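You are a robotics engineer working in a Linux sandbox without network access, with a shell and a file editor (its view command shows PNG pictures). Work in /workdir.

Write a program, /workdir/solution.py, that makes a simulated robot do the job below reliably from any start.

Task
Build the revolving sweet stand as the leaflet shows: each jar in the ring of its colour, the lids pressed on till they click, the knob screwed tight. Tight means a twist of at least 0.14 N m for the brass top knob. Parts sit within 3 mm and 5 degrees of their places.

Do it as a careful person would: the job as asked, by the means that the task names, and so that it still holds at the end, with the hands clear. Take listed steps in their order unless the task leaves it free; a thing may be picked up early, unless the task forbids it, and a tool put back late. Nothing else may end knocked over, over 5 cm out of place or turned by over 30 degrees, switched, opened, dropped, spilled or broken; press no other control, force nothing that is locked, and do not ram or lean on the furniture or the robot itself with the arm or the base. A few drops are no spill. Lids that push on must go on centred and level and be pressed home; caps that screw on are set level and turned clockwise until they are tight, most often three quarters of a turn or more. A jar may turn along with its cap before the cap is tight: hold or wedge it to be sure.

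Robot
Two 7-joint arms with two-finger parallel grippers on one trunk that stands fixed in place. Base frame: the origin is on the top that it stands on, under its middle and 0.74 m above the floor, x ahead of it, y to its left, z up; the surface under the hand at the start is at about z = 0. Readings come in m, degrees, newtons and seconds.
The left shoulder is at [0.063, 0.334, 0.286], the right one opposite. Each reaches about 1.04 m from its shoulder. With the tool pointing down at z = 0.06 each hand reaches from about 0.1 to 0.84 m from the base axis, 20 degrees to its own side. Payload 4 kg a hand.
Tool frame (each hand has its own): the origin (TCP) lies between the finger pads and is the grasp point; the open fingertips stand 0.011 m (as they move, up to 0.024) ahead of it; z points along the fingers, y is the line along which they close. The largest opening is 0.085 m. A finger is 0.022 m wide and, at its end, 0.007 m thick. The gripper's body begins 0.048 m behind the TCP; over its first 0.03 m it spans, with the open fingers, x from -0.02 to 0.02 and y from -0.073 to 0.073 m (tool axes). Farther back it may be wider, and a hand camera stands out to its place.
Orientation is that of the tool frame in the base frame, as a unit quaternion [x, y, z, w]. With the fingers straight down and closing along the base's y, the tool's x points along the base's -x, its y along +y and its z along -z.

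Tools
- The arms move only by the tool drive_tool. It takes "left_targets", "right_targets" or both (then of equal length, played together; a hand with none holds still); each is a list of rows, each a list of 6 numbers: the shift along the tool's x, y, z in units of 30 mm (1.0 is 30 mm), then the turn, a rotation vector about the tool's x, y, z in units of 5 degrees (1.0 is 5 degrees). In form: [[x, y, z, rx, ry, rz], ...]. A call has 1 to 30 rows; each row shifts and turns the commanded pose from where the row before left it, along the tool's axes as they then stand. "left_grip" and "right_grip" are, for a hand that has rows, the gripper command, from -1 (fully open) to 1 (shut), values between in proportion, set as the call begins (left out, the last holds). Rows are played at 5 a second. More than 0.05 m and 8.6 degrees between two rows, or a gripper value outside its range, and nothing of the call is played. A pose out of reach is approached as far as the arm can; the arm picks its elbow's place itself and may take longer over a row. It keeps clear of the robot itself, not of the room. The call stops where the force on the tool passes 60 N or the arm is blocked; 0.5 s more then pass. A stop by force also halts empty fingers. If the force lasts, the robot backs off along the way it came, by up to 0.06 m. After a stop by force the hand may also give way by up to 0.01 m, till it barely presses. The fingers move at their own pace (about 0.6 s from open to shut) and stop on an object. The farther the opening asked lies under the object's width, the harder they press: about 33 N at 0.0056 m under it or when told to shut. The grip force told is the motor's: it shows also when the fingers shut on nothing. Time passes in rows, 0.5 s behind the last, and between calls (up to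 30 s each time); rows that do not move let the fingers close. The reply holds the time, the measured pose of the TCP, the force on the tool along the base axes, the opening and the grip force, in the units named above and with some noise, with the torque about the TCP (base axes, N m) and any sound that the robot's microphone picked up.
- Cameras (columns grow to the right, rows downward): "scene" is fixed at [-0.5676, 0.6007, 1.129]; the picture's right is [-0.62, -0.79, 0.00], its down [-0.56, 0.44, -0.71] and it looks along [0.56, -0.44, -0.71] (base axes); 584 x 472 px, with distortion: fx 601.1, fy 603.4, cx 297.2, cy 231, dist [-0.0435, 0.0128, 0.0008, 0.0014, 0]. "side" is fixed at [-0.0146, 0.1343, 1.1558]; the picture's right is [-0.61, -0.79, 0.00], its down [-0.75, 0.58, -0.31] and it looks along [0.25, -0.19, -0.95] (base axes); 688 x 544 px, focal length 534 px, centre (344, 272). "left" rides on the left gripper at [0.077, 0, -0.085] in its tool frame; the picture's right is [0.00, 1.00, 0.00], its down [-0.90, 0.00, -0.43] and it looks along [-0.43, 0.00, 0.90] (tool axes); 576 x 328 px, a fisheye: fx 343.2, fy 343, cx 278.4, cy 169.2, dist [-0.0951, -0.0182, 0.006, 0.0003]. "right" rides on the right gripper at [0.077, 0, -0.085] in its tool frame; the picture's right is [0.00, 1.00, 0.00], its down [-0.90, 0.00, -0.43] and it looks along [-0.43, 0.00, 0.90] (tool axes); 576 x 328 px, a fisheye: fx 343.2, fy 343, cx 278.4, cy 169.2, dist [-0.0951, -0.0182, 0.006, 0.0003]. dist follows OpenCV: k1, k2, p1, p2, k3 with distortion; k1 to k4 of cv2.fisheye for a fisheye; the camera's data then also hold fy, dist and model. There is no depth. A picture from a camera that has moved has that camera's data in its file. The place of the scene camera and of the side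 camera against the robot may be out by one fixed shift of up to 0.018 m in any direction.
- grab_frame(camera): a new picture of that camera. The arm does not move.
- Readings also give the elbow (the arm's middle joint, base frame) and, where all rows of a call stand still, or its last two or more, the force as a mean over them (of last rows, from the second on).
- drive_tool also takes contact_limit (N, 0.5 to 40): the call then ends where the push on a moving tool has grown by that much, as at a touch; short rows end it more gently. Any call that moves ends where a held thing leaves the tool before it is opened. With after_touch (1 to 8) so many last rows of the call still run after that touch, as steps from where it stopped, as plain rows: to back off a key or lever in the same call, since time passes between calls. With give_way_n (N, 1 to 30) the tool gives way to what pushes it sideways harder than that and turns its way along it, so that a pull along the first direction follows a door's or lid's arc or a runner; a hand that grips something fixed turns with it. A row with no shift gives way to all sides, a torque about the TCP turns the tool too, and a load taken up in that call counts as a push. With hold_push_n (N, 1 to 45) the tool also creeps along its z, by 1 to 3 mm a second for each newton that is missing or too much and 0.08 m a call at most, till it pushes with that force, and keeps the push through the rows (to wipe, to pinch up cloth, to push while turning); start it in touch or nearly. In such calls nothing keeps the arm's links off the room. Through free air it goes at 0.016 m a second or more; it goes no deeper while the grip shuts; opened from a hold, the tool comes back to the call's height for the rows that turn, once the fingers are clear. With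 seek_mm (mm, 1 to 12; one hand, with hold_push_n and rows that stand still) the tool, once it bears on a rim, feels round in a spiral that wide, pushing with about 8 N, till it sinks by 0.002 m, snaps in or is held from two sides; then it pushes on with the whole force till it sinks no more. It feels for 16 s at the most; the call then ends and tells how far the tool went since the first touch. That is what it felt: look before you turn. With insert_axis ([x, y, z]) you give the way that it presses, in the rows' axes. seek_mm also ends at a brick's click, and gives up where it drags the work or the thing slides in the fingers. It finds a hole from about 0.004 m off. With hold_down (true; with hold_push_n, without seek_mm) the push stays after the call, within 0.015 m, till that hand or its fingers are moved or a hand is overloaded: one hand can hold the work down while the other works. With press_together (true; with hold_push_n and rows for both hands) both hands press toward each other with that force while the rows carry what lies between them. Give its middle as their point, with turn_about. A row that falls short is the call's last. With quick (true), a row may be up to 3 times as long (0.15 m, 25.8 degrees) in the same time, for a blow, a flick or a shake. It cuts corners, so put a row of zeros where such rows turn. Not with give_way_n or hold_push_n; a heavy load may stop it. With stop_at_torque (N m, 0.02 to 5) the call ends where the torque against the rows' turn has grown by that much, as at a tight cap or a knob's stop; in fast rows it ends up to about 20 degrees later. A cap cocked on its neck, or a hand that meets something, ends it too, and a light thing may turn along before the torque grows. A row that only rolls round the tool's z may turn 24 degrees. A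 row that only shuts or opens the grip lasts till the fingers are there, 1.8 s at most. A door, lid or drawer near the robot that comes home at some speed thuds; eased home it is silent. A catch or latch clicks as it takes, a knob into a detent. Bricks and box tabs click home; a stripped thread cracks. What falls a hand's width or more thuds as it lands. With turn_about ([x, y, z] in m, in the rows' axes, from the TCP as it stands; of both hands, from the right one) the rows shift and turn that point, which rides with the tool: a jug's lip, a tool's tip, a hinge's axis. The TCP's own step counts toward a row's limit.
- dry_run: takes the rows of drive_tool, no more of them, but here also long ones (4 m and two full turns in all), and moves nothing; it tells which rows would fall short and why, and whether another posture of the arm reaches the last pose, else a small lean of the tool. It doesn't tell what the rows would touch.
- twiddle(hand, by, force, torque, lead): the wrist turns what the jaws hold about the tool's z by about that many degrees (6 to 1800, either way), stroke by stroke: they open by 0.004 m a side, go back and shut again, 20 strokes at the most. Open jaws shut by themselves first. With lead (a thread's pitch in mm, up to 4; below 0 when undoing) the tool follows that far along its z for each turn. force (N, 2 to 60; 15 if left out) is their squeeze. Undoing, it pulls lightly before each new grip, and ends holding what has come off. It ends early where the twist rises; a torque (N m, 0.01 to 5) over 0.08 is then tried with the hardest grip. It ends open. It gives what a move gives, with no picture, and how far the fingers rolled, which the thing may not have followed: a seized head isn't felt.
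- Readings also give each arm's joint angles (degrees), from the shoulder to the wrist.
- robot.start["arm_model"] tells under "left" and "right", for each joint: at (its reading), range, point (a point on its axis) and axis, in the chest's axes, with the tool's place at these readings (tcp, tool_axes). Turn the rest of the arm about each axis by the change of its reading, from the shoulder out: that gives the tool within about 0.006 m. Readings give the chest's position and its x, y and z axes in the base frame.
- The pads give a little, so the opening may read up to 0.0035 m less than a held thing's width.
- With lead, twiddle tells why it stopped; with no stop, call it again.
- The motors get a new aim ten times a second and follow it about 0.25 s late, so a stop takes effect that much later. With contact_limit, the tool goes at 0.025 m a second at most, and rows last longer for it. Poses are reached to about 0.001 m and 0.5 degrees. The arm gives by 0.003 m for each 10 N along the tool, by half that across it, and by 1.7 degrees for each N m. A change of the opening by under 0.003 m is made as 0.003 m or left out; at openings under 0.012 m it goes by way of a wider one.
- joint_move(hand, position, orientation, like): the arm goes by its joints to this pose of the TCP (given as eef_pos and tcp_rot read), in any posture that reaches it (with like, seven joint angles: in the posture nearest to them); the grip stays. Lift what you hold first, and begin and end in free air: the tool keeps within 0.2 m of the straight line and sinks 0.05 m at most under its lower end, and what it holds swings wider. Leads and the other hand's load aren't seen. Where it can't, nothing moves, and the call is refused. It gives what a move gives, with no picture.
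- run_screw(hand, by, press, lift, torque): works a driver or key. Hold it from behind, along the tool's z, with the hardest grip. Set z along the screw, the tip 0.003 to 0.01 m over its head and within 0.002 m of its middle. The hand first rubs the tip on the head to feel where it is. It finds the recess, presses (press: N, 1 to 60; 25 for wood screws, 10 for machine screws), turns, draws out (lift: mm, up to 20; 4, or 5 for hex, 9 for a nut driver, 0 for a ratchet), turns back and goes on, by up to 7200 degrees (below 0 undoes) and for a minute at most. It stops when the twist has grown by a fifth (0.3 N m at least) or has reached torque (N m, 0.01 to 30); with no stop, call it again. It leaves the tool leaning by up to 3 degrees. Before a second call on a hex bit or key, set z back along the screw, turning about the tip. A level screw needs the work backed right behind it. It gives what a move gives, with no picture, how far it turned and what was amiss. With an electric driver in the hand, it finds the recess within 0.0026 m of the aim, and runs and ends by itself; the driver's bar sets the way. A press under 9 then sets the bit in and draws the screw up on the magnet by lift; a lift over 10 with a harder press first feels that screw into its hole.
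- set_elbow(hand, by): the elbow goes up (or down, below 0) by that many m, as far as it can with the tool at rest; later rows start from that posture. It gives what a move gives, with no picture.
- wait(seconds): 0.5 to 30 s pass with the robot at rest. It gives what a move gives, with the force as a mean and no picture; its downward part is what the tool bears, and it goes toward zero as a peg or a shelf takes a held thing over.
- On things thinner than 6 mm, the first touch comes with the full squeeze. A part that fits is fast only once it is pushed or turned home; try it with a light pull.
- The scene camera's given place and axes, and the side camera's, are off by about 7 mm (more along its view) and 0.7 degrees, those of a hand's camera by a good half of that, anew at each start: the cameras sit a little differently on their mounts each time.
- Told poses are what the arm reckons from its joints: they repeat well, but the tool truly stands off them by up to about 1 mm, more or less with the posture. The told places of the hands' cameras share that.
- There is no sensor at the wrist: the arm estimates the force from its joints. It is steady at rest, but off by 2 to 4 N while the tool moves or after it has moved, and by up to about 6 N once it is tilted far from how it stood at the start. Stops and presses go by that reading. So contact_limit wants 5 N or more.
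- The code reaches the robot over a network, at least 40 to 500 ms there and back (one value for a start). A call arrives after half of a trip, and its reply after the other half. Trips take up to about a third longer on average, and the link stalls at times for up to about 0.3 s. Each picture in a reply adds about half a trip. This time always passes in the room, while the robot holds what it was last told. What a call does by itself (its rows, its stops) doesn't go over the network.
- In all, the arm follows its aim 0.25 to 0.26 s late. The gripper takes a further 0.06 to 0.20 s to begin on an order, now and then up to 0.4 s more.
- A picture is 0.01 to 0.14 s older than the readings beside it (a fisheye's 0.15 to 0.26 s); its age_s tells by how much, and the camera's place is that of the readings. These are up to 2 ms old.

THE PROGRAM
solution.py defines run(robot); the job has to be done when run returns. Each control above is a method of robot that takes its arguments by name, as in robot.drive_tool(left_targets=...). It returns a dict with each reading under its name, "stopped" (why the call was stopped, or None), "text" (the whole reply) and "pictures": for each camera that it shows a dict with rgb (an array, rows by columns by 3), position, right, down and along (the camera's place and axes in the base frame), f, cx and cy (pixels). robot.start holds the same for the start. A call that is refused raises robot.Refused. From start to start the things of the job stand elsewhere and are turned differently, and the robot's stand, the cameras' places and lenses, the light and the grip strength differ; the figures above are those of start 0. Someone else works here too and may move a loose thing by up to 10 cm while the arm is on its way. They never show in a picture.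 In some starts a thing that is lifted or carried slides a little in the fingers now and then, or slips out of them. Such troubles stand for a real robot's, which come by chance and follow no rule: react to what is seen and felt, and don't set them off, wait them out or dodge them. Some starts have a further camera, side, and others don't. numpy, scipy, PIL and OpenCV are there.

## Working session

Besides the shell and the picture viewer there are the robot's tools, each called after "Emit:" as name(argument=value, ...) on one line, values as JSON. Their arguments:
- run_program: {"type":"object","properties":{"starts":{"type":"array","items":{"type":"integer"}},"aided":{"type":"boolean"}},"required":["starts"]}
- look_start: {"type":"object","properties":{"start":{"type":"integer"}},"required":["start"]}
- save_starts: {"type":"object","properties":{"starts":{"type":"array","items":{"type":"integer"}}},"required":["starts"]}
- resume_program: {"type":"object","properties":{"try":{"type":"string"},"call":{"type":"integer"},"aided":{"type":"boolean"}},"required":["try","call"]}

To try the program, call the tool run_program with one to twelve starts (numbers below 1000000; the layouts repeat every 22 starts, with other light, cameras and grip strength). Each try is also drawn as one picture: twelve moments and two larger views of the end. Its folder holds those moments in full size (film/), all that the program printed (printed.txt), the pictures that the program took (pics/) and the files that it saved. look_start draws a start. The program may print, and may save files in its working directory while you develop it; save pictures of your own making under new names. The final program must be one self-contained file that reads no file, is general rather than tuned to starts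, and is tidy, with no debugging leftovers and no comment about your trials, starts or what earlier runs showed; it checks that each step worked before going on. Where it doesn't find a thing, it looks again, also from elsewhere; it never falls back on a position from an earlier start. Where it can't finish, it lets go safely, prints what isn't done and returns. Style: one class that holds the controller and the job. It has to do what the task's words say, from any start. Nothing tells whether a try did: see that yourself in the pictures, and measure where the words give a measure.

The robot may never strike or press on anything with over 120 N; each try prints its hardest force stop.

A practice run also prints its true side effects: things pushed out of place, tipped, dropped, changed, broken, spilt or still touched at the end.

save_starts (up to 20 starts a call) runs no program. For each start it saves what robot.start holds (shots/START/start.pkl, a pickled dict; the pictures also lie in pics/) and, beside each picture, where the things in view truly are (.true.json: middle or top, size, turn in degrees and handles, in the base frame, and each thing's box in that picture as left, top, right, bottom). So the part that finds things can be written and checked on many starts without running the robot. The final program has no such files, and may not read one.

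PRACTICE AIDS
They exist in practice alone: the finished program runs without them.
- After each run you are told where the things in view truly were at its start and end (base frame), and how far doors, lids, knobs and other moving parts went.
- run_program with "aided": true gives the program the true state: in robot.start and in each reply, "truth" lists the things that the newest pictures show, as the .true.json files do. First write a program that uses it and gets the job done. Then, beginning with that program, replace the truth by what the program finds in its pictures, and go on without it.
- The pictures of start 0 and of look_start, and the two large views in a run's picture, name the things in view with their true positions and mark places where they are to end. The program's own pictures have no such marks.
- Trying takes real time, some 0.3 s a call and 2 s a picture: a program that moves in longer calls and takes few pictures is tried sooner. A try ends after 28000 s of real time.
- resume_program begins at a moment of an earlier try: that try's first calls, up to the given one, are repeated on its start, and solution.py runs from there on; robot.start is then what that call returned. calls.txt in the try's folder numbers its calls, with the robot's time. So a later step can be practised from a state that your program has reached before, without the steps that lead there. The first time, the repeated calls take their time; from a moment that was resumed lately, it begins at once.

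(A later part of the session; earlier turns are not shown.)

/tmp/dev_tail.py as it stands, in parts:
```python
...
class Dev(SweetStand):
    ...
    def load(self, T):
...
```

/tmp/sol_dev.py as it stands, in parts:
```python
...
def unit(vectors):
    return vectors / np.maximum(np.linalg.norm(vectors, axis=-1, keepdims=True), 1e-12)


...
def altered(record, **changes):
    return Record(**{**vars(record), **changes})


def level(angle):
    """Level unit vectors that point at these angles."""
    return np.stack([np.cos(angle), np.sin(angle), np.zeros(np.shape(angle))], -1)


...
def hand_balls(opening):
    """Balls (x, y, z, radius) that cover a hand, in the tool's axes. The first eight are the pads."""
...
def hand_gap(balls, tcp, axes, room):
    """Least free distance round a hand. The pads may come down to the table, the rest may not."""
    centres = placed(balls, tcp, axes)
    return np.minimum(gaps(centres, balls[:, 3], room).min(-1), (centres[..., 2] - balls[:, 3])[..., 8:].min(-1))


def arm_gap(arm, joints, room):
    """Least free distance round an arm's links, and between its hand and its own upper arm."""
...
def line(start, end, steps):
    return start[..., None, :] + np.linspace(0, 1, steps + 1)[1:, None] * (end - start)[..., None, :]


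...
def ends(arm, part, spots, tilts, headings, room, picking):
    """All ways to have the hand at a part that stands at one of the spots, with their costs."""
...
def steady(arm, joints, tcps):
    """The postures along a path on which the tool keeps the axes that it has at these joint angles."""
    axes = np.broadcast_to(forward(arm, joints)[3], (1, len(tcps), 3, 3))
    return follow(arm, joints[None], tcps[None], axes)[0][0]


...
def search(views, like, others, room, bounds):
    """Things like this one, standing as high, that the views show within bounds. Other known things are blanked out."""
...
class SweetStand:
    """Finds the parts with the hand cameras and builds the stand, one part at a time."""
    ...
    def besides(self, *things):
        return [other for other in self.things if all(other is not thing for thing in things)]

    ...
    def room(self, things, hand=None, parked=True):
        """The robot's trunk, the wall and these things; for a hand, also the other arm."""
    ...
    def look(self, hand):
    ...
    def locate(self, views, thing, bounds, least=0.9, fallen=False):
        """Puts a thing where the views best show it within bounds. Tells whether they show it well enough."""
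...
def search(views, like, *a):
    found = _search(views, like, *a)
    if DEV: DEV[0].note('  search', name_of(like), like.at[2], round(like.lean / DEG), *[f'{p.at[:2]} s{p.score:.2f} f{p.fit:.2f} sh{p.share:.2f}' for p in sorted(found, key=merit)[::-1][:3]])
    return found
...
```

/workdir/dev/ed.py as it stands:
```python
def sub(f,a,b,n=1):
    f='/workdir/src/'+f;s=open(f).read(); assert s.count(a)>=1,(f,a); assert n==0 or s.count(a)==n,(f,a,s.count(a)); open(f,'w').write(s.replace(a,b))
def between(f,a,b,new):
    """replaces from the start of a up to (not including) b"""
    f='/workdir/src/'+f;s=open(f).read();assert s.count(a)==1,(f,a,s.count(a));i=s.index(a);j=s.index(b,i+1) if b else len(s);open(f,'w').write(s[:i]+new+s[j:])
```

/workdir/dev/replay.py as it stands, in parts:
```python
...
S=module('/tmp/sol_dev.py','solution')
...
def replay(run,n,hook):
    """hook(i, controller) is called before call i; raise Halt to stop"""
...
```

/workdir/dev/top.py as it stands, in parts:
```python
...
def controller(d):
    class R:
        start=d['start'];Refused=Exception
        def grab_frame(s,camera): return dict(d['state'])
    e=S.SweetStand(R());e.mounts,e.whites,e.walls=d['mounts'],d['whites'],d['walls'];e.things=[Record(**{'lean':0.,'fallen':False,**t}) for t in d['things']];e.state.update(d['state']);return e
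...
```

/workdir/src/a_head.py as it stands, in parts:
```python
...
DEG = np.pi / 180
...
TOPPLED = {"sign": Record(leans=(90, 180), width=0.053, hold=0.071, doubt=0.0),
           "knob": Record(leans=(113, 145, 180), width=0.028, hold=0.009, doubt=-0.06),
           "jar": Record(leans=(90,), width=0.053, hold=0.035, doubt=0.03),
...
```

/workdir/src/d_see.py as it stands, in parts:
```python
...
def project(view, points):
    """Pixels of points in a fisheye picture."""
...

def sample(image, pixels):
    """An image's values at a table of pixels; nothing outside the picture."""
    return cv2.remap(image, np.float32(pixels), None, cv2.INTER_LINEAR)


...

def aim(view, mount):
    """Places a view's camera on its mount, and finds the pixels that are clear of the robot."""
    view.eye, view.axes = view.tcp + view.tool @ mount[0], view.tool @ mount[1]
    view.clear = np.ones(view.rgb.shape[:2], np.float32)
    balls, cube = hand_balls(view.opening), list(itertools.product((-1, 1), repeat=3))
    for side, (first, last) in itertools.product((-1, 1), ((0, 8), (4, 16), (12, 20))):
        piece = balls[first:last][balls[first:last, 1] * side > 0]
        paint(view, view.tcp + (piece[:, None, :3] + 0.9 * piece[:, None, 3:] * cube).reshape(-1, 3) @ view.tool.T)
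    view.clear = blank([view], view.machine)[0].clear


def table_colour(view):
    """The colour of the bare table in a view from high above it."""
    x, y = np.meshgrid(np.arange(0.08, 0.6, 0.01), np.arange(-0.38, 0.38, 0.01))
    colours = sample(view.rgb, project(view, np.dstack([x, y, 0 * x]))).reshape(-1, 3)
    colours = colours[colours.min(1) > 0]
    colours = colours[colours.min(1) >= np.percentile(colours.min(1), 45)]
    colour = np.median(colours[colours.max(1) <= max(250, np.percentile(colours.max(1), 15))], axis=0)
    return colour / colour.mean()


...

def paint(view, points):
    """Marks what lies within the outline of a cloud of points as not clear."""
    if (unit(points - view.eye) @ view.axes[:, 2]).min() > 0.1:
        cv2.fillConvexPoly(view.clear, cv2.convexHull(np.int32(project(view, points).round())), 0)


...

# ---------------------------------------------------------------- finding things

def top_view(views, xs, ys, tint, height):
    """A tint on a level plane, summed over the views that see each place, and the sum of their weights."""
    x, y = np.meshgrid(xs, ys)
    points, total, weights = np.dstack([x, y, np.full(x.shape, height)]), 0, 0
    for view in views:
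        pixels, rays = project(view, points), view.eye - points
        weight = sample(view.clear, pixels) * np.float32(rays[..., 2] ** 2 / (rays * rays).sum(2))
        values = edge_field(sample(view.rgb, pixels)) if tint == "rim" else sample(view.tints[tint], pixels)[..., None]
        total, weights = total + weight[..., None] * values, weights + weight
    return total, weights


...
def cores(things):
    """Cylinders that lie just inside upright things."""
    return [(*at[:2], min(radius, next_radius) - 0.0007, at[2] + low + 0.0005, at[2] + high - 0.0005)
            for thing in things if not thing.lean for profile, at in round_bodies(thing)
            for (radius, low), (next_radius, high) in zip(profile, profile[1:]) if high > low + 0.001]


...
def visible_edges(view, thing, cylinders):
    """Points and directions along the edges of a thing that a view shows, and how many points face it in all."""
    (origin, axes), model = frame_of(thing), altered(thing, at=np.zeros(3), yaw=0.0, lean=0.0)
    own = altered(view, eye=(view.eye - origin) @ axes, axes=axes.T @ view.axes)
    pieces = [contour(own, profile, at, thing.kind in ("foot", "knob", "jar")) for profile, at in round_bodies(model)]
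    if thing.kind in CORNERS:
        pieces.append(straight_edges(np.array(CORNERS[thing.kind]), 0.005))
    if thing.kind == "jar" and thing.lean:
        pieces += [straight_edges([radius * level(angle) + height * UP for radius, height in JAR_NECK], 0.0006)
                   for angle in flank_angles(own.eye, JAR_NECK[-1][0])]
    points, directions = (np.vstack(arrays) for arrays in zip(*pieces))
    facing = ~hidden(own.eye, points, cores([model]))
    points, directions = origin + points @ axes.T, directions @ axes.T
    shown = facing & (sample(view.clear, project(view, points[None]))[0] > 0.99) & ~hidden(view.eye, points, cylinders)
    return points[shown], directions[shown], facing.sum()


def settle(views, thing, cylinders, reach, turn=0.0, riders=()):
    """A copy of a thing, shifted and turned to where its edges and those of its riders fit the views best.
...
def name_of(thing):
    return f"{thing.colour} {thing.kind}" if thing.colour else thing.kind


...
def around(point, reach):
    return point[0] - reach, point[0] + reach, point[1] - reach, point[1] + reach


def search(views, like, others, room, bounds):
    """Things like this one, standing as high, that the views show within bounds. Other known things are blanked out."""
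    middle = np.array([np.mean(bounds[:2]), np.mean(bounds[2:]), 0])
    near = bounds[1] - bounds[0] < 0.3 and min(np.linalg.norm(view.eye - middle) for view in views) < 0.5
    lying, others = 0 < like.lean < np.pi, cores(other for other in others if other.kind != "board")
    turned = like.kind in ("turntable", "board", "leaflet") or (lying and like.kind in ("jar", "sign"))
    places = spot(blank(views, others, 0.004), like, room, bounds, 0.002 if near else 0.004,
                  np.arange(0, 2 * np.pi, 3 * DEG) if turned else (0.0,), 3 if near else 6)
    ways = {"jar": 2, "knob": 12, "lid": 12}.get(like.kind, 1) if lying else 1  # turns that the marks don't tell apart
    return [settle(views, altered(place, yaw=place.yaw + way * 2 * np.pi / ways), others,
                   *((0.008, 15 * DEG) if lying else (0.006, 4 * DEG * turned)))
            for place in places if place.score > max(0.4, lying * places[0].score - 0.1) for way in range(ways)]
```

Emit:
run_program(starts=[3], aided=true)

```text
start 3: the program ran to its end; ended at 216 s after 114 calls; force stops 0; side effects: none; picture: runs/015_start3/film.png
truly, at the start (base frame, m): sweet stand foot middle [0.186, -0.14, 0.091], turned -116.0 degrees; brass thrust washer middle [0.121, 0.235, 0.02], turned -90.0 degrees; sweet stand turntable middle [0.276, 0.086, 0.025], turned -91.0 degrees; red sweet jar middle [0.412, -0.363, 0.041], turned -29.0 degrees; green sweet jar middle [0.361, -0.235, 0.041], turned 137.0 degrees; yellow sweet jar middle [0.389, -0.12, 0.041], turned -36.0 degrees; brown sweet jar middle [0.27, -0.448, 0.041], turned 84.0 degrees; sweet stand sign middle [0.118, 0.012, 0.043], turned 120.0 degrees; sweet jar lid middle [0.231, -0.55, 0.014], turned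 50.0 degrees; sweet jar lid middle [0.278, -0.331, 0.014], turned -128.0 degrees; sweet jar lid middle [0.35, -0.547, 0.014], turned -12.0 degrees; sweet jar lid middle [0.138, -0.441, 0.014], turned 40.0 degrees; brass top knob middle [0.196, 0.336, 0.011], turned 101.0 degrees; sweet stand leaflet middle [0.585, -0.175, 0.133], turned -90.0 degrees
truly, at the end (base frame, m): sweet stand foot middle [0.186, -0.14, 0.091], turned -116.0 degrees; brass thrust washer middle [0.121, 0.235, 0.02], turned -90.0 degrees; sweet stand turntable middle [0.276, 0.086, 0.025], turned -91.0 degrees; red sweet jar middle [0.412, -0.363, 0.041], turned -29.0 degrees; green sweet jar middle [0.361, -0.235, 0.041], turned 137.0 degrees; yellow sweet jar middle [0.389, -0.12, 0.041], turned -36.0 degrees; brown sweet jar middle [0.27, -0.448, 0.041], turned 84.0 degrees; sweet stand sign middle [0.118, 0.012, 0.043], turned 120.0 degrees; sweet jar lid middle [0.231, -0.55, 0.014], turned 50.0 degrees; sweet jar lid middle [0.278, -0.331, 0.014], turned -128.0 degrees; sweet jar lid middle [0.35, -0.547, 0.014], turned -12.0 degrees; sweet jar lid middle [0.138, -0.441, 0.014], turned 40.0 degrees; brass top knob middle [0.196, 0.336, 0.011], turned 101.0 degrees
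 'right hand would fall short: row 19, 20, 21, 22, 23, 24, 25, 26, 27, 28, 29 (row 19: the arm would meet the other arm; short by 0.008 m and 0.0 degrees; no clear posture reaches the last pose from here)', 'right hand would fall short': 'row 19, 20, 21, 22, 23, 24, 25, 26, 27, 28, 29 (row 19: the arm would meet the other arm; short by 0.008 m and 0.0 degrees; no clear posture reaches the last pose from here)', 'truth': [{'name': 'sweet stand foot', 'centre': [0.186, -0.14, 0.091], 'size': [0.15, 0.15, 0.182], 'yaw': -116.0, 'tilt': 0, 'foot_top_z': [0.0, 0.182]}, {'name': 'brass thrust washer', 'centre': [0.121, 0.235, 0.02], 'size': [0.032, 0.03, 0.004], 'yaw': -90.0, 'tilt': 0, 'foot_top_z': [0.018, 0.022]}, {'name': 'sweet stand turntable', 'centre': [0.276, 0.086, 0.025], 'size': [0.196, 0.196, 0.05], 'yaw': -91.0, 'tilt': 0, 'foot_top_z': [0.0, 0.05]}, {'name': 'red sweet jar', 'centre': [0.412, -0.363, 0.041], 'size': [0.053, 0.053, 0.082], 'yaw': -29.0, 'tilt': 0, 'foot_top_z': [0.0, 0.082]}, {'name': 'green sweet jar', 'centre': [0.361, -0.235, 0.041], 'size': [0.053, 0.053, 0.082], 'yaw': 137.0, 'tilt': 0, 'foot_top_z': [0.0, 0.082]}, {'name': 'yellow sweet jar', 'centre': [0.389, -0.12, 0.041], 'size': [0.053, 0.053, 0.082], 'yaw': -36.0, 'tilt': 0, 'foot_top_z': [0.0, 0.082]}, {'name': 'brown sweet jar', 'centre': [0.27, -0.448, 0.041], 'size': [0.053, 0.053, 0.082], 'yaw': 84.0, 'tilt': 0, 'foot_top_z': [0.0, 0.082]}, {'name': 'sweet stand sign', 'centre': [0.118, 0.012, 0.043], 'size': [0.052, 0.052, 0.085], 'yaw': 120.0, 'tilt': 0, 'foot_top_z': [0.0, 0.085]}, {'name': 'sweet jar lid', 'centre': [0.231, -0.55, 0.014], 'size': [0.052, 0.052, 0.028], 'yaw': 50.0, 'tilt': 0, 'foot_top_z': [0.0, 0.028]}, {'name': 'sweet jar lid', 'centre': [0.278, -0.331, 0.014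], 'size': [0.052, 0.052, 0.028], 'yaw': -128.0, 'tilt': 0, 'foot_top_z': [0.0, 0.028]}, {'name': 'sweet jar lid', 'centre': [0.35, -0.547, 0.014], 'size': [0.052, 0.052, 0.028], 'yaw': -12.0, 'tilt': 0, 'foot_top_z': [0.0, 0.028]}, {'name': 'sweet jar lid', 'centre': [0.138, -0.441, 0.014], 'size': [0.052, 0.052, 0.028], 'yaw': 40.0, 'tilt': 0, 'foot_top_z': [0.0, 0.028]}, {'name': 'brass top knob', 'centre': [0.196, 0.336, 0.011], 'size': [0.028, 0.028, 0.022], 'yaw': 101.0, 'tilt': 0, 'foot_top_z': [0.0, 0.022]}, {'name': 'peg board', 'centre': [0.196, 0.236, 0.023], 'size': [0.066, 0.21, 0.045], 'yaw': -90.0, 'tilt': 0, 'foot_top_z': [0.0, 0.045]}], 'pictures': {}}
Not done: all parts
```

```bash
cd /workdir; cat > dev/guard.py <<'E'
import sys,re,pickle;sys.path.insert(0,'/workdir/dev')
import importlib.util
spec=importlib.util.spec_from_file_location('solution','/tmp/sol_dev.py');S=importlib.util.module_from_spec(spec);sys.modules['solution']=S;spec.loader.exec_module(S)
from solution import *
out=pickle.load(open('/workdir/runs/015_start3/guard.pkl','rb'))
st=pickle.load(open('/workdir/shots/3/start.pkl','rb'))
J=SweetStand(Record(start=st));room=J.room([],'right');arm=J.arms['right']
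last=None
for name,target,bearing,heading,tilt,z,pts,tool,q,r in out:
    m=re.search(r'row (\d+): (.*?); short by ([\d.]+)',r['text'])
    if (name,bearing,heading,tilt)!=last: print('\n',name,bearing,heading,tilt,end=': ');last=(name,bearing,heading,tilt)
    if not m: print('free',end=' | ');continue
    i,why,short=int(m[1]),m[2],float(m[3]);p=pts[i]-unit(pts[i]-pts[i-1])*short
    path=np.vstack([line(pts[0],pts[1],6),pts[2:i],p]);qq=steady(arm,q,path)[-1]
    g=hand_gap(hand_balls(st['right_opening']),p,tool,room);ga=arm_gap(arm,qq,room)
    print(f"z{z} d{np.linalg.norm(p[:2]-target):.3f} {why.split()[-1][:5] if 'meet' in why else why[:8]} g{g*1e3:.0f} a{ga*1e3:.0f}",end=' | ')
E
python3 dev/guard.py
```

```text
 other -50 0 0: z0.02 d0.115 arm g5 a49 | z0.1 d0.112 body g2 a51 | z0.17 d0.120 arm g10 a72 | z0.24 d0.111 arm g2 a67 | 
 other -50 0 40: z0.02 d0.045 body g5 a80 | z0.1 d0.056 body g12 a80 | z0.17 d0.055 arm g11 a80 | z0.24 d0.060 arm g15 a80 | 
 other -50 90 0: z0.02 d0.130 body g9 a64 | z0.1 d0.130 body g9 a69 | z0.17 d0.132 arm g10 a80 | z0.24 d0.140 arm g18 a80 | 
 other -50 90 -52: z0.02 d0.246 body g-39 a-8 | z0.1 d0.207 body g-39 a-14 | z0.17 d0.167 body g-22 a-26 | z0.24 d0.135 arm g-12 a-11 | 
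 other -50 180 0: z0.02 d0.153 body g1 a80 | z0.1 d0.153 body g1 a80 | z0.17 d0.161 arm g9 a80 | z0.24 d0.146 arm g-7 a80 | 
 mast -20 0 0: z0.02 d0.080 body g-35 a60 | z0.1 d0.054 body g-26 a54 | z0.17 d0.037 body g-18 a64 | z0.24 d0.020 body g-8 a70 | 
 mast -20 0 40: z0.02 d0.041 body g-24 a80 | free | free | free | 
 mast -20 0 -52: z0.02 d0.299 body g-13 a8 | z0.1 d0.256 body g-35 a-10 | z0.17 d0.244 body g-21 a-6 | z0.24 d0.231 body g-30 a14 | 
 mast -20 90 0: z0.02 d0.114 body g-31 a80 | z0.1 d0.086 body g-29 a80 | z0.17 d0.069 body g-23 a80 | z0.24 d0.052 body g-15 a80 | 
 mast -20 90 40: z0.02 d0.122 body g-7 a80 | z0.1 d0.088 body g-29 a80 | z0.17 d0.059 body g-19 a80 | z0.24 d0.040 body g-11 a80 | 
 mast -20 180 0: z0.02 d0.114 body g-35 a80 | z0.1 d0.092 body g-30 a80 | z0.17 d0.075 body g-20 a80 | z0.24 d0.056 body g-11 a80 | 
 own 20 0 0: z0.02 d0.240 joint 4  g45 a79 | z0.1 d0.211 joint 4  g78 a79 | z0.17 d0.147 joint 4  g39 a69 | z0.24 d0.095 body g-10 a32 | 
 own 20 0 40: z0.02 d0.045 joint 4  g5 a80 | z0.1 d0.058 body g13 a80 | z0.17 d0.058 body g13 a52 | z0.24 d0.054 body g10 a18 | 
 own 20 90 0: z0.02 d0.240 joint 4  g45 a80 | z0.1 d0.203 joint 4  g78 a76 | z0.17 d0.143 joint 4  g22 a68 | z0.24 d0.129 body g7 a56 | 
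 own 20 90 40: z0.02 d0.135 joint 4  g17 a78 | z0.1 d0.128 joint 4  g11 a72 | z0.17 d0.125 body g8 a69 | z0.24 d0.128 body g11 a44 | 
 own 20 90 -52: z0.02 d0.130 body g14 a80 | z0.1 d0.130 body g14 a67 | z0.17 d0.129 body g13 a36 | z0.24 d0.130 body g14 a33 | 
 own 20 180 0: z0.02 d0.247 joint 4  g45 a80 | z0.1 d0.220 joint 4  g68 a80 | z0.17 d0.178 body g26 a51 | z0.24 d0.169 body g19 a37 | 
```

```bash
cd /workdir; cat dev/replay.py dev/lg.py dev/present2.py dev/top.py
```

```text
"""Replays a logged run with its own code up to a call; gives the controller, on the current code."""
import sys,os,importlib.util;sys.path.insert(0,'/workdir/dev')
from lg import *
def module(path,name):
    spec=importlib.util.spec_from_file_location(name,path);m=importlib.util.module_from_spec(spec);sys.modules[name]=m;spec.loader.exec_module(m);return m
S=module('/tmp/sol_dev.py','solution')
from solution import *
class Halt(BaseException):pass
def replay(run,n,hook):
    """hook(i, controller) is called before call i; raise Halt to stop"""
    os.makedirs('/tmp/rp',exist_ok=True);os.chdir('/tmp/rp');L=load(n,run);O=module(f'/workdir/runs/{run}_start{n}/solution.py','old')
    refused=[int(l.split()[0]) for l in open(f'/workdir/runs/{run}_start{n}/trace.txt') if 'REFUSED' in l]
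    class R:
        class Refused(Exception):pass
        start=L[0][2];i=0;k=0
        def __getattr__(s,c):
            def f(**a):
                s.k+=1
                if s.k in refused: raise s.Refused('')
                s.i+=1;hook(s.i,d,L);assert L[s.i][0]==c,(s.i,c,L[s.i][0]);return dict(L[s.i][2])
            return f
    d=O.Dev(R())
    try:d.work()
    except Halt:pass
    return d,L
def current(d,L,i):
    """a copy of the controller on the current code whose next call gives log entry i"""
    import copy
    e=S.Dev.__new__(S.Dev);e.__dict__.update(d.__dict__);e.things=copy.deepcopy(d.things);e.state=dict(d.state);e.out=open('/dev/null','w');e.log=[];e.stand_views=list(d.stand_views)
    class R:
        Refused=Exception
        def grab_frame(s,camera): return dict(L[s.i][2])
    e.robot=R();e.robot.i=i;return e
def view_at(e,L,i): e.robot.i=i;e.state.update(L[i][2]);return e.look(L[i][1]['camera'])
def overlay(v,things,cyl=(),z=2):
    im=cv2.resize(np.uint8(v.rgb*(.6+.4*v.clear[...,None])),None,fx=z,fy=z,interpolation=cv2.INTER_CUBIC)
    for t in things:
        for q in project(v,visible_edges(v,t,cyl)[0]): cv2.circle(im,tuple(np.int32(q*z+(z-1)/2+.5)),1,(0,0,255),-1)
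    return im
def save(name,ims,n=2):
    ims=list(ims)+[0*ims[0]]*(-len(ims)%n);cv2.imwrite(f'/workdir/v/{name}.png',np.vstack([np.hstack(ims[i:i+n]) for i in range(0,len(ims),n)])[...,::-1])
import pickle,numpy as np,sys
sys.path.insert(0,'/workdir/dev')
def load(n,run='009'): return pickle.load(open(f'/workdir/runs/{run}_start{n}/log.pkl','rb'))
def pics(L,tag=None):
    out=[]
    for i,(c,a,s) in enumerate(L):
        if c=='grab_frame' and (tag is None or s.get('tag','').startswith(tag)):
            out.append((i,a['camera'],s['pictures'][a['camera']],s))
    return out
import sys;sys.path.insert(0,'/workdir/dev')
from top import *
import collections
D=pickle.load(open('/tmp/present_3.pkl','rb'))+pickle.load(open('/tmp/present_0.pkl','rb'));R=collections.defaultdict(list);F=collections.defaultdict(list)
for d in D:
    if d['tag']!='look_at': continue
    e=controller(d);v=e.look(d['hand'])
    if not any(t.fitted for t in e.things if t.kind=='washer'): continue
    e.measure_stand([v]);T=e.the('turntable');top=[k for k in('washer','turntable','sign','knob') if e.the(k).fitted][-1]
    for t in e.things:
        if t.kind not in('washer','sign','knob','jar','lid'): continue
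        if t.kind in('washer','sign','knob'):
            if not(t.kind==top or (top,t.kind) in(('turntable','sign'),('sign','knob'))): continue
            ghosts=[altered(t,at=at_height(e.the('foot').at,{'washer':.03,'sign':.084,'knob':.17}[t.kind]))]
        elif top!='knob': continue
        elif t.kind=='jar':
            if e.every('lid',True): continue
            ghosts=[altered(t,at=e.goal(t,t.colour))]
        elif e.every('jar',False): continue
        else: ghosts=[t] if t.fitted else [altered(t,at=e.goal(t,c)) for c in COLOURS if c not in [l.colour for l in e.every('lid',True)]][:1]
        for g in ghosts:
            s=settle([v],g,cores(e.besides(t)),.002)
            if s.share>.3: R[t.kind,t.fitted].append(s.fit)
            else: R[t.kind,'hidden'].append(s.share)
    if top=='washer':
        g=altered(e.the('washer'),at=e.the('washer').at);
    for t in e.loose():
        if t.kind in TOPPLED and np.linalg.norm(v.eye-t.at)<.5 and settle([v],t,cores(e.besides(t)),.002).share>.8:
            o=e.besides(t);m=[max(map(merit,S._search([v],altered(t,lean=l*DEG),o,e.room(o),around(t.at,.04))),default=0) for l in(0,*TOPPLED[t.kind].leans)]
            if len(F[t.kind])<40: F[t.kind].append(m[0]-max(m[1:]))
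np.set_printoptions(precision=2)
for k,r in sorted(R.items(),key=str): print(k,len(r),np.percentile(r,[0,5,25,50,75,95,100]))
for k,r in F.items(): print('upright minus toppled',k,len(r),np.percentile(r,[0,5,25,50,100]))
"""top.py kind [pic] : toppled hypotheses on the views of dropped things."""
import sys;sys.path.insert(0,'/workdir/dev')
from replay import *
import pickle,time
np.set_printoptions(precision=1,suppress=True,linewidth=200)
D=pickle.load(open('/tmp/top.pkl','rb'));ims=[];os.chdir('/tmp/rp');group=[]
def controller(d):
    class R:
        start=d['start'];Refused=Exception
        def grab_frame(s,camera): return dict(d['state'])
    e=S.SweetStand(R());e.mounts,e.whites,e.walls=d['mounts'],d['whites'],d['walls'];e.things=[Record(**{'lean':0.,'fallen':False,**t}) for t in d['things']];e.state.update(d['state']);return e
if __name__=='__main__':
  for k,d in enumerate(D):
    if sys.argv[1] not in d['name']: continue
    e=controller(d);v=e.look(d['hand']);kind=d['name'].split()[-1]
    T=[t for t in d['state']['truth'] if t['name'].endswith(kind) and(kind!='jar' or t['name'].startswith(d['name'].split()[0]))]
    if not T: print('no truth');continue
    u=max(T,key=lambda t:t['tilt']);thing=min((t for t in e.things if name_of(t)==d['name']),key=lambda t:np.linalg.norm((t.at-u['centre'])[:2]))
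    group=[v] if k%3!=1 else group+[v]
    line_=f"{d['n']:>2}:{d['i']:<3} {len(group)}v d{np.linalg.norm(v.eye-thing.at):.2f} true {u['tilt']:3}";t0=time.process_time();best=None
    for lean in (0,*TOPPLED[kind].leans):
        others=e.besides(thing)
        F=sorted(S._search(group,altered(thing,at=0*UP,lean=lean*DEG),others,e.room(others),around(thing.at+[.03,-.02,0],.12 if k%3==2 else .22)),key=merit)[::-1]
        if not F: line_+=f' | {lean}: -';continue
        p=F[0];o,a=frame_of(p);c=o+a[:,2]*u['size'][2]/2
        line_+=f' | {lean}: s{p.score:.2f} f{p.fit:.2f}'+(f'/{F[1].fit:.2f}' if F[1:] else '')+f' e{np.linalg.norm((c-u["centre"])[:2])*1e3:.0f}'+(f' y{wrap(p.yaw)/DEG:.0f}' if 0<lean<180 else '')
        if not best or merit(p)>merit(best): best=p
    print(line_,'=>',best and round(best.lean/DEG),f'{time.process_time()-t0:.1f}s')
    if best:
        z=2 if k%3==2 else 3;q=project(v,np.array(u['centre']))*z;ims.append(cv2.getRectSubPix(overlay(v,[best],z=z),(300,300),tuple(map(float,q))))
  save('a',ims[:20],5)
```

```bash
cd /workdir; cat > dev/close_data.py <<'E'
"""collects the close looks before grips: close_data.py run start"""
import sys,copy,pickle;sys.path.insert(0,'/workdir/dev')
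from replay import *
run,n=sys.argv[1:3];out=[]
def hook(i,d,L):
    if L[i][0]=='grab_frame' and L[i][2]['tag']=='take':
        f=sys._getframe()
        while 'plan' not in f.f_locals or f.f_code.co_name!='take': f=f.f_back
        plan=f.f_locals['plan'];st=L[0][2]
        out.append(dict(run=run,n=n,i=i,start=st,state=L[i][2],hand=L[i][1]['camera'],mounts=copy.deepcopy(d.mounts),whites=dict(d.whites),walls=d.walls,things=[copy.deepcopy(vars(t)) for t in d.things],k=[t is plan.thing for t in d.things].index(True),tilt=plan.tilt))
try: replay(run,n,hook)
except Exception as e: print(run,n,'ERR',repr(e)[:80])
pickle.dump(out,open(f'/tmp/close_{run}_{n}.pkl','wb'));print(run,n,len(out))
E
export OMP_NUM_THREADS=1; time (for d in runs/01[234]_start*; do echo ${d:5:3} ${d##*start}; done | xargs -P2 -L1 python3 dev/close_data.py 2>&1 | grep -v "^The stand\|^Not done\|^Stopped" | tr '\n' ';' | cut -c1-1500)
```

```text
012 12 12;012 0 18;012 18 12;012 14 14;012 21 12;012 3 15;012 5 16;012 8 14;013 1 8;013 10 9;013 13 9;013 2 10;013 9 9;013 4 8;014 16 16;014 17 15;014 20 13;014 19 11;014 3 11;014 6 10;
real	7m2.429s
user	12m35.307s
sys	0m12.612s
```

```bash
cd /workdir; cp -r src /tmp/src_014; python3 - <<'E'
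import sys;sys.path.insert(0,'dev')
from ed import *
sub('d_see.py','''def sample(image, pixels):
    """An image's values at a table of pixels; nothing outside the picture."""
    return cv2.remap(image, np.float32(pixels), None, cv2.INTER_LINEAR)
''','''def sample(image, pixels, method=cv2.INTER_LINEAR):
    """An image's values at a table of pixels; nothing outside the picture."""
    return cv2.remap(image, np.float32(pixels), None, method)


def in_sight(view, points):
    """Which of a table of points a view shows."""
    return sample(view.clear, project(view, points), cv2.INTER_NEAREST) > np.linalg.norm(points - view.eye, axis=-1)
''')
between('d_see.py','def aim(view, mount):','def table_colour','''def aim(view, mount):
    """Places a view's camera on its mount, and finds for each pixel how far its sight is clear of the robot."""
    view.eye, view.axes = view.tcp + view.tool @ mount[0], view.tool @ mount[1]
    view.clear = np.full(view.rgb.shape[:2], 9, np.float32)
    clouds = rim_points(view.machine, 0.003)
    depths = np.linalg.norm(clouds - view.eye, axis=2).min(1)
    for index in np.argsort(-depths):
        paint(view, clouds[index], depths[index])
    balls, cube = hand_balls(view.opening), list(itertools.product((-1, 1), repeat=3))
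    for side, (first, last) in itertools.product((-1, 1), ((0, 8), (4, 16), (12, 20))):
        piece = balls[first:last][balls[first:last, 1] * side > 0]
        paint(view, view.tcp + (piece[:, None, :3] + 0.9 * piece[:, None, 3:] * cube).reshape(-1, 3) @ view.tool.T)


''')
between('d_see.py','def paint(view, points):','# ---------------------------------------------------------------- finding things','''def paint(view, points, depth=0.0):
    """Ends a view's clear sight at this depth within the outline of a cloud of points."""
    if (unit(points - view.eye) @ view.axes[:, 2]).min() > 0.1:
        cv2.fillConvexPoly(view.clear, cv2.convexHull(np.int32(project(view, points).round())), float(depth))


def rim_points(cylinders, margin):
    """For each cylinder, points round both its ends."""
    spokes = level(np.arange(16) * np.pi / 8)
    return np.array([np.vstack([(radius + margin) * spokes + (x, y, z) for z in (low, high)])
                     for x, y, radius, low, high in cylinders])


def blank(views, cylinders, margin):
    """Copies of views in which these cylinders are blanked out."""
    views = [altered(view, clear=view.clear.copy()) for view in views]
    for view, points in itertools.product(views, rim_points(cylinders, margin)):
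        paint(view, points)
    return views


''')
sub('d_see.py','''        pixels, rays = project(view, points), view.eye - points
        weight = sample(view.clear, pixels) * np.float32(rays[..., 2] ** 2 / (rays * rays).sum(2))
''','''        pixels, distance = project(view, points), np.float32(np.linalg.norm(points - view.eye, axis=2))
        weight = (sample(view.clear, pixels, cv2.INTER_NEAREST) > distance) * (np.float32(view.eye[2] - height) / distance) ** 2
''')
sub('d_see.py','''(sample(view.clear, project(view, points[None]))[0] > 0.99)''','''in_sight(view, points[None])[0]''')
sub('d_see.py','''(0.006, 4 * DEG * turned)''','''(REACH[0], 4 * DEG * turned)''')
sub('d_see.py','''def search(views''','''REACH = [0.006]
def search(views''')
sub('a_head.py','leans=(113, 145, 180)','leans=(90, 113, 145, 180)')
E
sed -i 's/(.6+.4\*v.clear\[...,None\])/(.6+.4*(v.clear[...,None]>8))/' dev/replay.py; dev/mk.sh; cat > dev/close_ev.py <<'E'
import sys,glob,collections;sys.path.insert(0,'/workdir/dev')
from top import *
np.set_printoptions(precision=2,suppress=True)
R=collections.defaultdict(list)
for f in sorted(glob.glob('/tmp/close_0*.pkl')):
  for d in pickle.load(open(f,'rb')):
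    e=controller(d);t=e.things[d['k']]
    if t.lean: continue
    T=[u for u in d['state']['truth'] if u['name'].split()[-1]==t.kind and(t.kind!='jar' or u['name'].startswith(t.colour))]
    if not T: continue
    u=min(T,key=lambda u:np.linalg.norm((u['centre']-t.at)[:2]))
    if u['tilt']>30: continue
    err=lambda p:np.linalg.norm((p.at-u['centre'])[:2])*1e3
    v=e.look(d['hand']);row=[err(t)];at,yaw=t.at.copy(),t.yaw
    s=settle([v],t,cores(e.besides(t)),.007,4*DEG*(t.kind=='turntable'));row+=[err(s),s.fit,s.share]
    g=[settle([v],altered(t,at=t.at+r*level(a)),cores(e.besides(t)),.007) for a,r in((1,.013),(3,.02),(5,.03),(2,.05))];row.append(max(x.fit for x in g if x.share>.3) if any(x.share>.3 for x in g) else 0)
    for r in (.006,.012):
        S.REACH[0]=r;t.at,t.yaw=at.copy(),yaw;ok=e.locate([v],t,around(t.at,.12));row.append(err(t) if ok else 99)
    R[t.kind].append(row)
    if max(row[5:])>2 or row[1]>2 or row[2]<.35 or row[4]>.33: print(d['run'],d['n'],d['i'],name_of(t),'t%.0f'%(d['tilt']/DEG),np.array(row))
for k,r in R.items(): print(k,len(r),'\n',np.percentile(r,[5,50,95],axis=0))
E
time python3 dev/close_ev.py
```

```text
012 0 77 knob t30 [0.8  0.57 1.01 1.   0.36 0.58 0.6 ]
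012 0 166 red jar t15 [0.81 0.36 0.72 1.   0.36 0.38 0.39]
012 12 80 knob t0 [1.36 4.38 0.52 0.84 0.44 1.05 1.05]
012 14 97 knob t45 [2.48 4.   0.34 1.   0.3  1.19 1.19]
012 14 151 red jar t15 [0.11 0.94 0.63 1.   0.4  0.95 0.93]
012 14 167 yellow jar t15 [0.25 0.78 0.63 1.   0.35 0.79 0.76]
012 21 79 knob t0 [1.26 0.82 0.72 1.   0.37 0.83 0.83]
012 3 110 green jar t15 [57.68 53.45  0.27  1.    0.14  0.69  0.73]
012 3 115 green jar t15 [0.69 0.58 0.67 1.   0.4  0.64 0.64]
012 3 131 yellow jar t15 [0.75 0.11 0.7  1.   0.46 0.08 0.08]
012 5 45 turntable t40 [0.68 2.68 0.78 0.88 0.21 2.73 2.71]
012 5 77 turntable t40 [2.57 1.17 0.33 0.82 0.12 1.07 1.05]
012 5 140 yellow jar t30 [0.5  1.4  0.66 1.   0.34 1.46 1.46]
012 5 157 brown jar t15 [57.73 54.62  0.21  1.    0.16  1.17  1.17]
012 5 179 red jar t15 [0.99 1.31 0.63 1.   0.37 1.34 1.34]
012 5 197 green jar t-45 [0.6  2.08 0.7  1.   0.36 2.06 2.06]
012 8 53 turntable t40 [0.38 0.86 0.76 0.87 0.48 0.9  0.94]
012 8 158 green jar t30 [0.7  1.63 0.73 1.   0.36 1.59 1.58]
012 8 170 green jar t30 [1.56 1.71 0.71 1.   0.35 1.7  1.7 ]
013 1 48 knob t0 [1.22 1.32 0.86 1.   0.41 1.24 1.24]
013 1 105 red jar t0 [0.81 0.58 0.65 1.   0.35 0.58 0.64]
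013 1 119 green jar t30 [1.36 0.94 0.54 1.   0.37 0.91 0.91]
013 10 95 lid t40 [ 0.86  0.35  0.61  1.    0.2  99.   99.  ]
013 10 114 green jar t30 [0.65 0.83 0.63 1.   0.35 0.78 0.81]
013 10 155 yellow jar t30 [0.5  0.37 0.71 1.   0.34 0.38 0.35]
013 13 59 knob t40 [0.   0.72 1.1  0.68 0.29 9.37 3.29]
013 13 82 lid t0 [31.89 28.71  0.07  0.91  0.07  0.3   0.28]
013 13 87 lid t40 [ 0.27  0.35  0.64  1.    0.22 99.   99.  ]
013 13 116 red jar t0 [0.78 0.55 0.68 0.64 0.4  0.56 0.56]
013 13 128 green jar t30 [0.47 0.13 0.56 1.   0.39 0.2  0.19]
013 2 75 knob t40 [ 0.    0.37  1.06  1.    0.37 11.13  1.24]
013 2 101 lid t40 [ 0.79  0.55  0.7   1.    0.29 99.   99.  ]
013 2 109 lid t40 [83.12 76.19  0.03  1.    0.04 99.   99.  ]
013 2 131 green jar t30 [0.33 0.24 0.68 1.   0.45 0.19 0.19]
013 2 154 yellow jar t30 [0.16 1.   0.46 1.   0.42 1.06 1.06]
013 4 81 lid t40 [ 0.49  1.25  0.6   1.    0.21 99.   99.  ]
013 4 89 lid t40 [ 1.7   0.4   0.54  1.    0.18 99.   99.  ]
013 4 116 green jar t30 [0.5  1.   0.69 1.   0.35 1.02 0.96]
013 4 141 yellow jar t30 [ 3.47  0.28  0.72  0.63  0.36 99.    1.75]
013 9 47 knob t0 [0.57 0.65 0.81 1.   0.38 0.63 0.63]
013 9 60 knob t40 [0.   0.96 1.05 1.   0.43 6.74 1.  ]
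013 9 81 lid t40 [ 0.68  0.36  0.61  1.    0.12 99.   99.  ]
013 9 91 lid t40 [0.85 2.21 0.66 1.   0.17 2.24 2.24]
013 9 122 green jar t30 [1.1  2.03 0.65 0.58 0.45 2.05 2.05]
013 9 165 yellow jar t30 [26.46 25.22  0.28  1.    0.39  1.45  1.36]
014 16 94 green jar t40 [0.94 0.88 0.58 1.   0.36 1.   0.98]
014 16 178 knob t40 [0.7  0.93 1.02 1.   0.31 5.65 0.78]
014 16 197 red jar t-15 [1.86 0.49 0.7  1.   0.39 0.45 0.45]
014 16 264 lid t40 [ 1.15  0.2   0.59  1.    0.25 99.    0.17]
014 16 275 lid t40 [ 0.5   1.35  0.56  1.    0.14 99.    1.37]
014 19 60 green jar t40 [2.21 0.74 0.52 1.   0.37 0.84 0.84]
014 19 124 knob t40 [0.8  1.34 1.08 1.   0.2  7.9  1.92]
014 20 26 sign t30 [1.01 0.53 0.93 1.   0.61 0.5  0.52]
014 20 101 yellow jar t0 [1.41 0.78 0.66 1.   0.35 0.81 0.8 ]
014 20 115 green jar t40 [0.71 2.6  0.47 1.   0.31 0.53 1.96]
014 20 157 knob t40 [1.45 0.62 1.07 1.   0.33 9.5  1.18]
014 20 293 washer t40 [1.59 1.53 0.82 1.   0.45 1.47 1.44]
014 3 49 green jar t40 [0.47 1.31 0.73 1.   0.36 1.33 1.3 ]
014 3 114 knob t40 [0.44 2.01 1.15 1.   0.23 9.84 3.31]
014 3 131 knob t40 [0.59 0.75 1.09 1.   0.25 7.07 0.72]
014 6 42 sign t30 [0.39 0.64 0.9  1.   0.5  0.66 0.7 ]
014 6 89 green jar t40 [7.97 0.6  0.57 1.   0.57 2.9  0.67]
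014 6 131 knob t40 [0.56 0.5  1.09 1.   0.38 8.43 0.53]
014 6 147 knob t40 [0.63 0.51 1.1  1.   0.37 8.58 0.51]
washer 17 
 [[0.15 0.24 0.71 1.   0.16 0.24 0.22]
 [0.9  1.08 0.83 1.   0.22 1.12 1.16]
 [1.42 1.63 1.32 1.   0.35 1.64 1.64]]
turntable 9 
 [[0.32 0.18 0.5  0.82 0.16 0.22 0.25]
 [0.68 0.83 0.84 0.85 0.28 0.73 0.71]
 [2.   2.28 0.89 0.88 0.4  2.29 2.28]]
sign 23 
 [[0.35 0.14 0.86 1.   0.12 0.11 0.11]
 [1.   0.64 1.   1.   0.2  0.63 0.63]
 [1.59 1.17 1.08 1.   0.47 1.19 1.19]]
knob 25 
 [[0.   0.37 0.56 0.87 0.23 0.47 0.46]
 [0.8  0.75 1.   1.   0.31 1.19 0.85]
 [1.64 3.6  1.1  1.   0.43 9.77 3.02]]
jar 66 
 [[0.18 0.2  0.46 0.73 0.2  0.2  0.2 ]
 [0.78 0.7  0.65 1.   0.31 0.75 0.75]
 [6.84 2.47 0.74 1.   0.44 2.   1.83]]
lid 57 
 [[ 0.18  0.21  0.55  1.    0.12  0.24  0.17]
 [ 0.89  0.76  0.72  1.    0.21  0.89  0.86]
 [ 2.3   1.84  0.84  1.    0.28 99.   99.  ]]
real	0m33.494s
user	0m32.862s
sys	0m1.001s
```

```bash
cd /workdir; python3 - <<'E'
import sys;sys.path.insert(0,'dev')
from lg import *
for n,a,b in(('6',170,217),('20',226,284),('19',155,196)):
    L=load(n,'014');seen={}
    for i in range(a,b):
        for t in L[i][2].get('truth',[]):
            if 'lid' in t['name']: seen.setdefault((tuple(np.round(t['centre'],2)),t['tilt']//10*10),[]).append(i)
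    print(n,{tuple(map(float,k[0]))+(k[1],):(v[0],v[-1],len(v)) for k,v in seen.items()})
E
awk '$1>=173 && $1<=216' runs/014_start6/trace.txt | grep "search lid.* s0\|look_at" | cut -c1-150 | head -40
```

```text
6 {(0.34, -0.64, 0.16, 80): (170, 170, 1), (0.23, -0.41, 0.01, 0): (170, 171, 2), (0.22, -0.52, 0.01, 0): (170, 171, 2), (0.57, -0.42, 0.01, 0): (170, 171, 2), (0.35, -0.81, 0.02, 160): (171, 171, 1)}
20 {(0.41, -0.32, 0.01, 0): (226, 283, 58), (0.21, 0.11, 0.01, 0): (226, 283, 58), (0.17, -0.17, 0.01, 0): (226, 283, 58), (0.02, -0.08, 0.02, 150): (226, 226, 1), (0.02, -0.09, 0.01, 130): (227, 283, 57)}
19 {(0.41, -0.24, 0.01, 0): (155, 195, 41), (0.51, 0.21, 0.01, 130): (155, 195, 41), (0.19, -0.45, 0.01, 0): (155, 195, 41), (0.43, -0.45, 0.01, 0): (155, 195, 41)}
 175    360    look_at [ 0.339 -0.601  0.01 ] 0.4000 [] -> [1]  (0.2s)
 175    360      search lid 0.0 0 [ 0.351 -0.796] s0.49 f0.20 sh1.00 [ 0.182 -0.777] s0.42 f0.09 sh0.11 [ 0.151 -0.718] s0.43 f0.07 sh0.09
 175    360      search lid 0.0 138 [ 0.347 -0.798] s0.65 f0.33 sh1.00 [ 0.345 -0.797] s0.65 f0.32 sh1.00 [ 0.346 -0.797] s0.65 f0.31 sh1.00
 177    364    look_at [ 0.347 -0.798  0.02 ] 0.2700 -> [1]  (0.2s)
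 179    368    look_at [ 0.347 -0.798  0.02 ] 0.2700 [1] -> [1]  (0.2s)
 179    368      search lid 0.0 0 [ 0.352 -0.809] s0.51 f0.23 sh1.00
 179    368      search lid 0.0 138 [ 0.347 -0.812] s0.64 f0.35 sh1.00 [ 0.348 -0.812] s0.64 f0.35 sh1.00 [ 0.348 -0.811] s0.64 f0.33 sh1.00
 181    374    look_at [ 0.339 -0.601  0.01 ] 0.4000 [1] -> [1]  (0.2s)
 181    374      search lid 0.0 0 [ 0.354 -0.797] s0.51 f0.22 sh1.00
 181    374      search lid 0.0 138 [ 0.565 -0.439] s0.59 f0.30 sh1.00 [ 0.565 -0.439] s0.59 f0.30 sh1.00 [ 0.348 -0.794] s0.66 f0.22 sh1.00
 183    379    look_at [ 0.25 -0.56  0.01] 0.4000 [2] -> [1]  (0.2s)
 183    379      search lid 0.0 138 [ 0.106 -0.356] s0.62 f0.27 sh0.69 [ 0.104 -0.354] s0.62 f0.23 sh0.63 [ 0.232 -0.426] s0.57 f0.25 sh1.00
 185    384    look_at [ 0.46 -0.56  0.01] 0.4000 [3] -> [1]  (0.2s)
 185    384      search lid 0.0 0 [ 0.644 -0.713] s0.44 f0.02 sh0.53 [ 0.613 -0.746] s0.41 f0.02 sh1.00
 185    384      search lid 0.0 138 [ 0.565 -0.438] s0.61 f0.23 sh1.00 [ 0.564 -0.438] s0.61 f0.23 sh0.96 [ 0.565 -0.438] s0.61 f0.22 sh1.00
 187    393    look_at [ 0.04 -0.56  0.01] 0.4000 [4] -> [1]  (0.2s)
 187    393      search lid 0.0 138 [ 0.099 -0.363] s0.59 f0.27 sh0.69 [ 0.098 -0.361] s0.59 f0.27 sh0.56 [ 0.1   -0.363] s0.59 f0.23 sh0.56
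 189    399    look_at [ 0.25 -0.28  0.01] 0.4000 [4] -> [1]  (0.2s)
 189    399      search lid 0.0 138 [ 0.096 -0.36 ] s0.61 f0.24 sh0.51 [ 0.097 -0.355] s0.61 f0.23 sh0.63 [ 0.097 -0.358] s0.61 f0.22 sh0.51
 191    406    look_at [ 0.67 -0.56  0.01] 0.4000 [4] -> [1]  (0.2s)
 191    406      search lid 0.0 0 [ 0.718 -0.578] s0.43 f0.09 sh1.00
 191    406      search lid 0.0 138 [ 0.58  -0.434] s0.56 f0.18 sh1.00 [ 0.563 -0.437] s0.56 f0.16 sh1.00 [ 0.473 -0.367] s0.57 f0.16 sh0.50
 193    414    look_at [ 0.46 -0.28  0.01] 0.4000 [4] -> [1]  (0.2s)
 193    414      search lid 0.0 138 [ 0.474 -0.346] s0.55 f0.22 sh0.77 [ 0.475 -0.346] s0.55 f0.20 sh0.75 [ 0.474 -0.346] s0.55 f0.19 sh0.75
 195    420    look_at [0.25 0.   0.01] 0.4000 [4] -> [1]  (0.2s)
 195    420      search lid 0.0 0 [0.422 0.157] s0.43 f0.04 sh0.12 [0.39  0.174] s0.44 f0.02 sh0.12 [0.353 0.195] s0.43 f0.03 sh0.09
 195    420      search lid 0.0 138 [ 0.463 -0.218] s0.53 f0.22 sh0.79 [ 0.462 -0.218] s0.53 f0.17 sh0.71 [0.04  0.028] s0.55 f0.14 sh0.54
 195    420      search lid 0.01 138 [0.214 0.163] s0.52 f0.13 sh1.00 [0.214 0.162] s0.52 f0.13 sh1.00 [0.221 0.165] s0.52 f0.12 sh1.00
 197    426    look_at [0.46 0.   0.01] 0.4000 [4] -> [1]  (0.2s)
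 197    426      search lid 0.0 0 [0.627 0.17 ] s0.45 f0.17 sh0.16 [0.65  0.107] s0.41 f0.07 sh0.11 [0.634 0.14 ] s0.43 f0.03 sh0.08
 197    426      search lid 0.0 138 [0.458 0.078] s0.57 f0.35 sh0.75 [0.458 0.081] s0.57 f0.30 sh0.65 [0.457 0.077] s0.57 f0.26 sh0.80
 197    426      search lid 0.01 138 [0.232 0.173] s0.52 f0.13 sh1.00 [0.231 0.172] s0.52 f0.12 sh1.00 [0.271 0.183] s0.53 f0.11 sh1.00
 199    433    look_at [0.458 0.078 0.02 ] 0.2700 -> [1]  (0.2s)
 202    440    look_at [0.458 0.078 0.02 ] 0.2700 [1] -> [1]  (0.3s)
 202    440      search lid 0.0 138 [0.456 0.085] s0.54 f0.16 sh0.78 [0.456 0.081] s0.54 f0.14 sh0.79 [0.447 0.066] s0.53 f0.15 sh0.82
 204    447    look_at [0.25 0.28 0.01] 0.4000 [4] -> [1]  (0.2s)
 204    447      search lid 0.0 0 [0.118 0.387] s0.42 f0.03 sh0.95
 204    447      search lid 0.0 138 [0.458 0.079] s0.59 f0.31 sh0.77 [0.459 0.079] s0.59 f0.27 sh0.82 [0.46  0.081] s0.59 f0.27 sh0.80
 204    447      search lid 0.01 138 [0.121 0.3  ] s0.62 f0.19 sh1.00 [0.123 0.295] s0.62 f0.15 sh1.00 [0.102 0.287] s0.57 f0.19 sh1.00
 206    453    look_at [0.46 0.28 0.01] 0.4000 [4] -> [1]  (0.2s)
```

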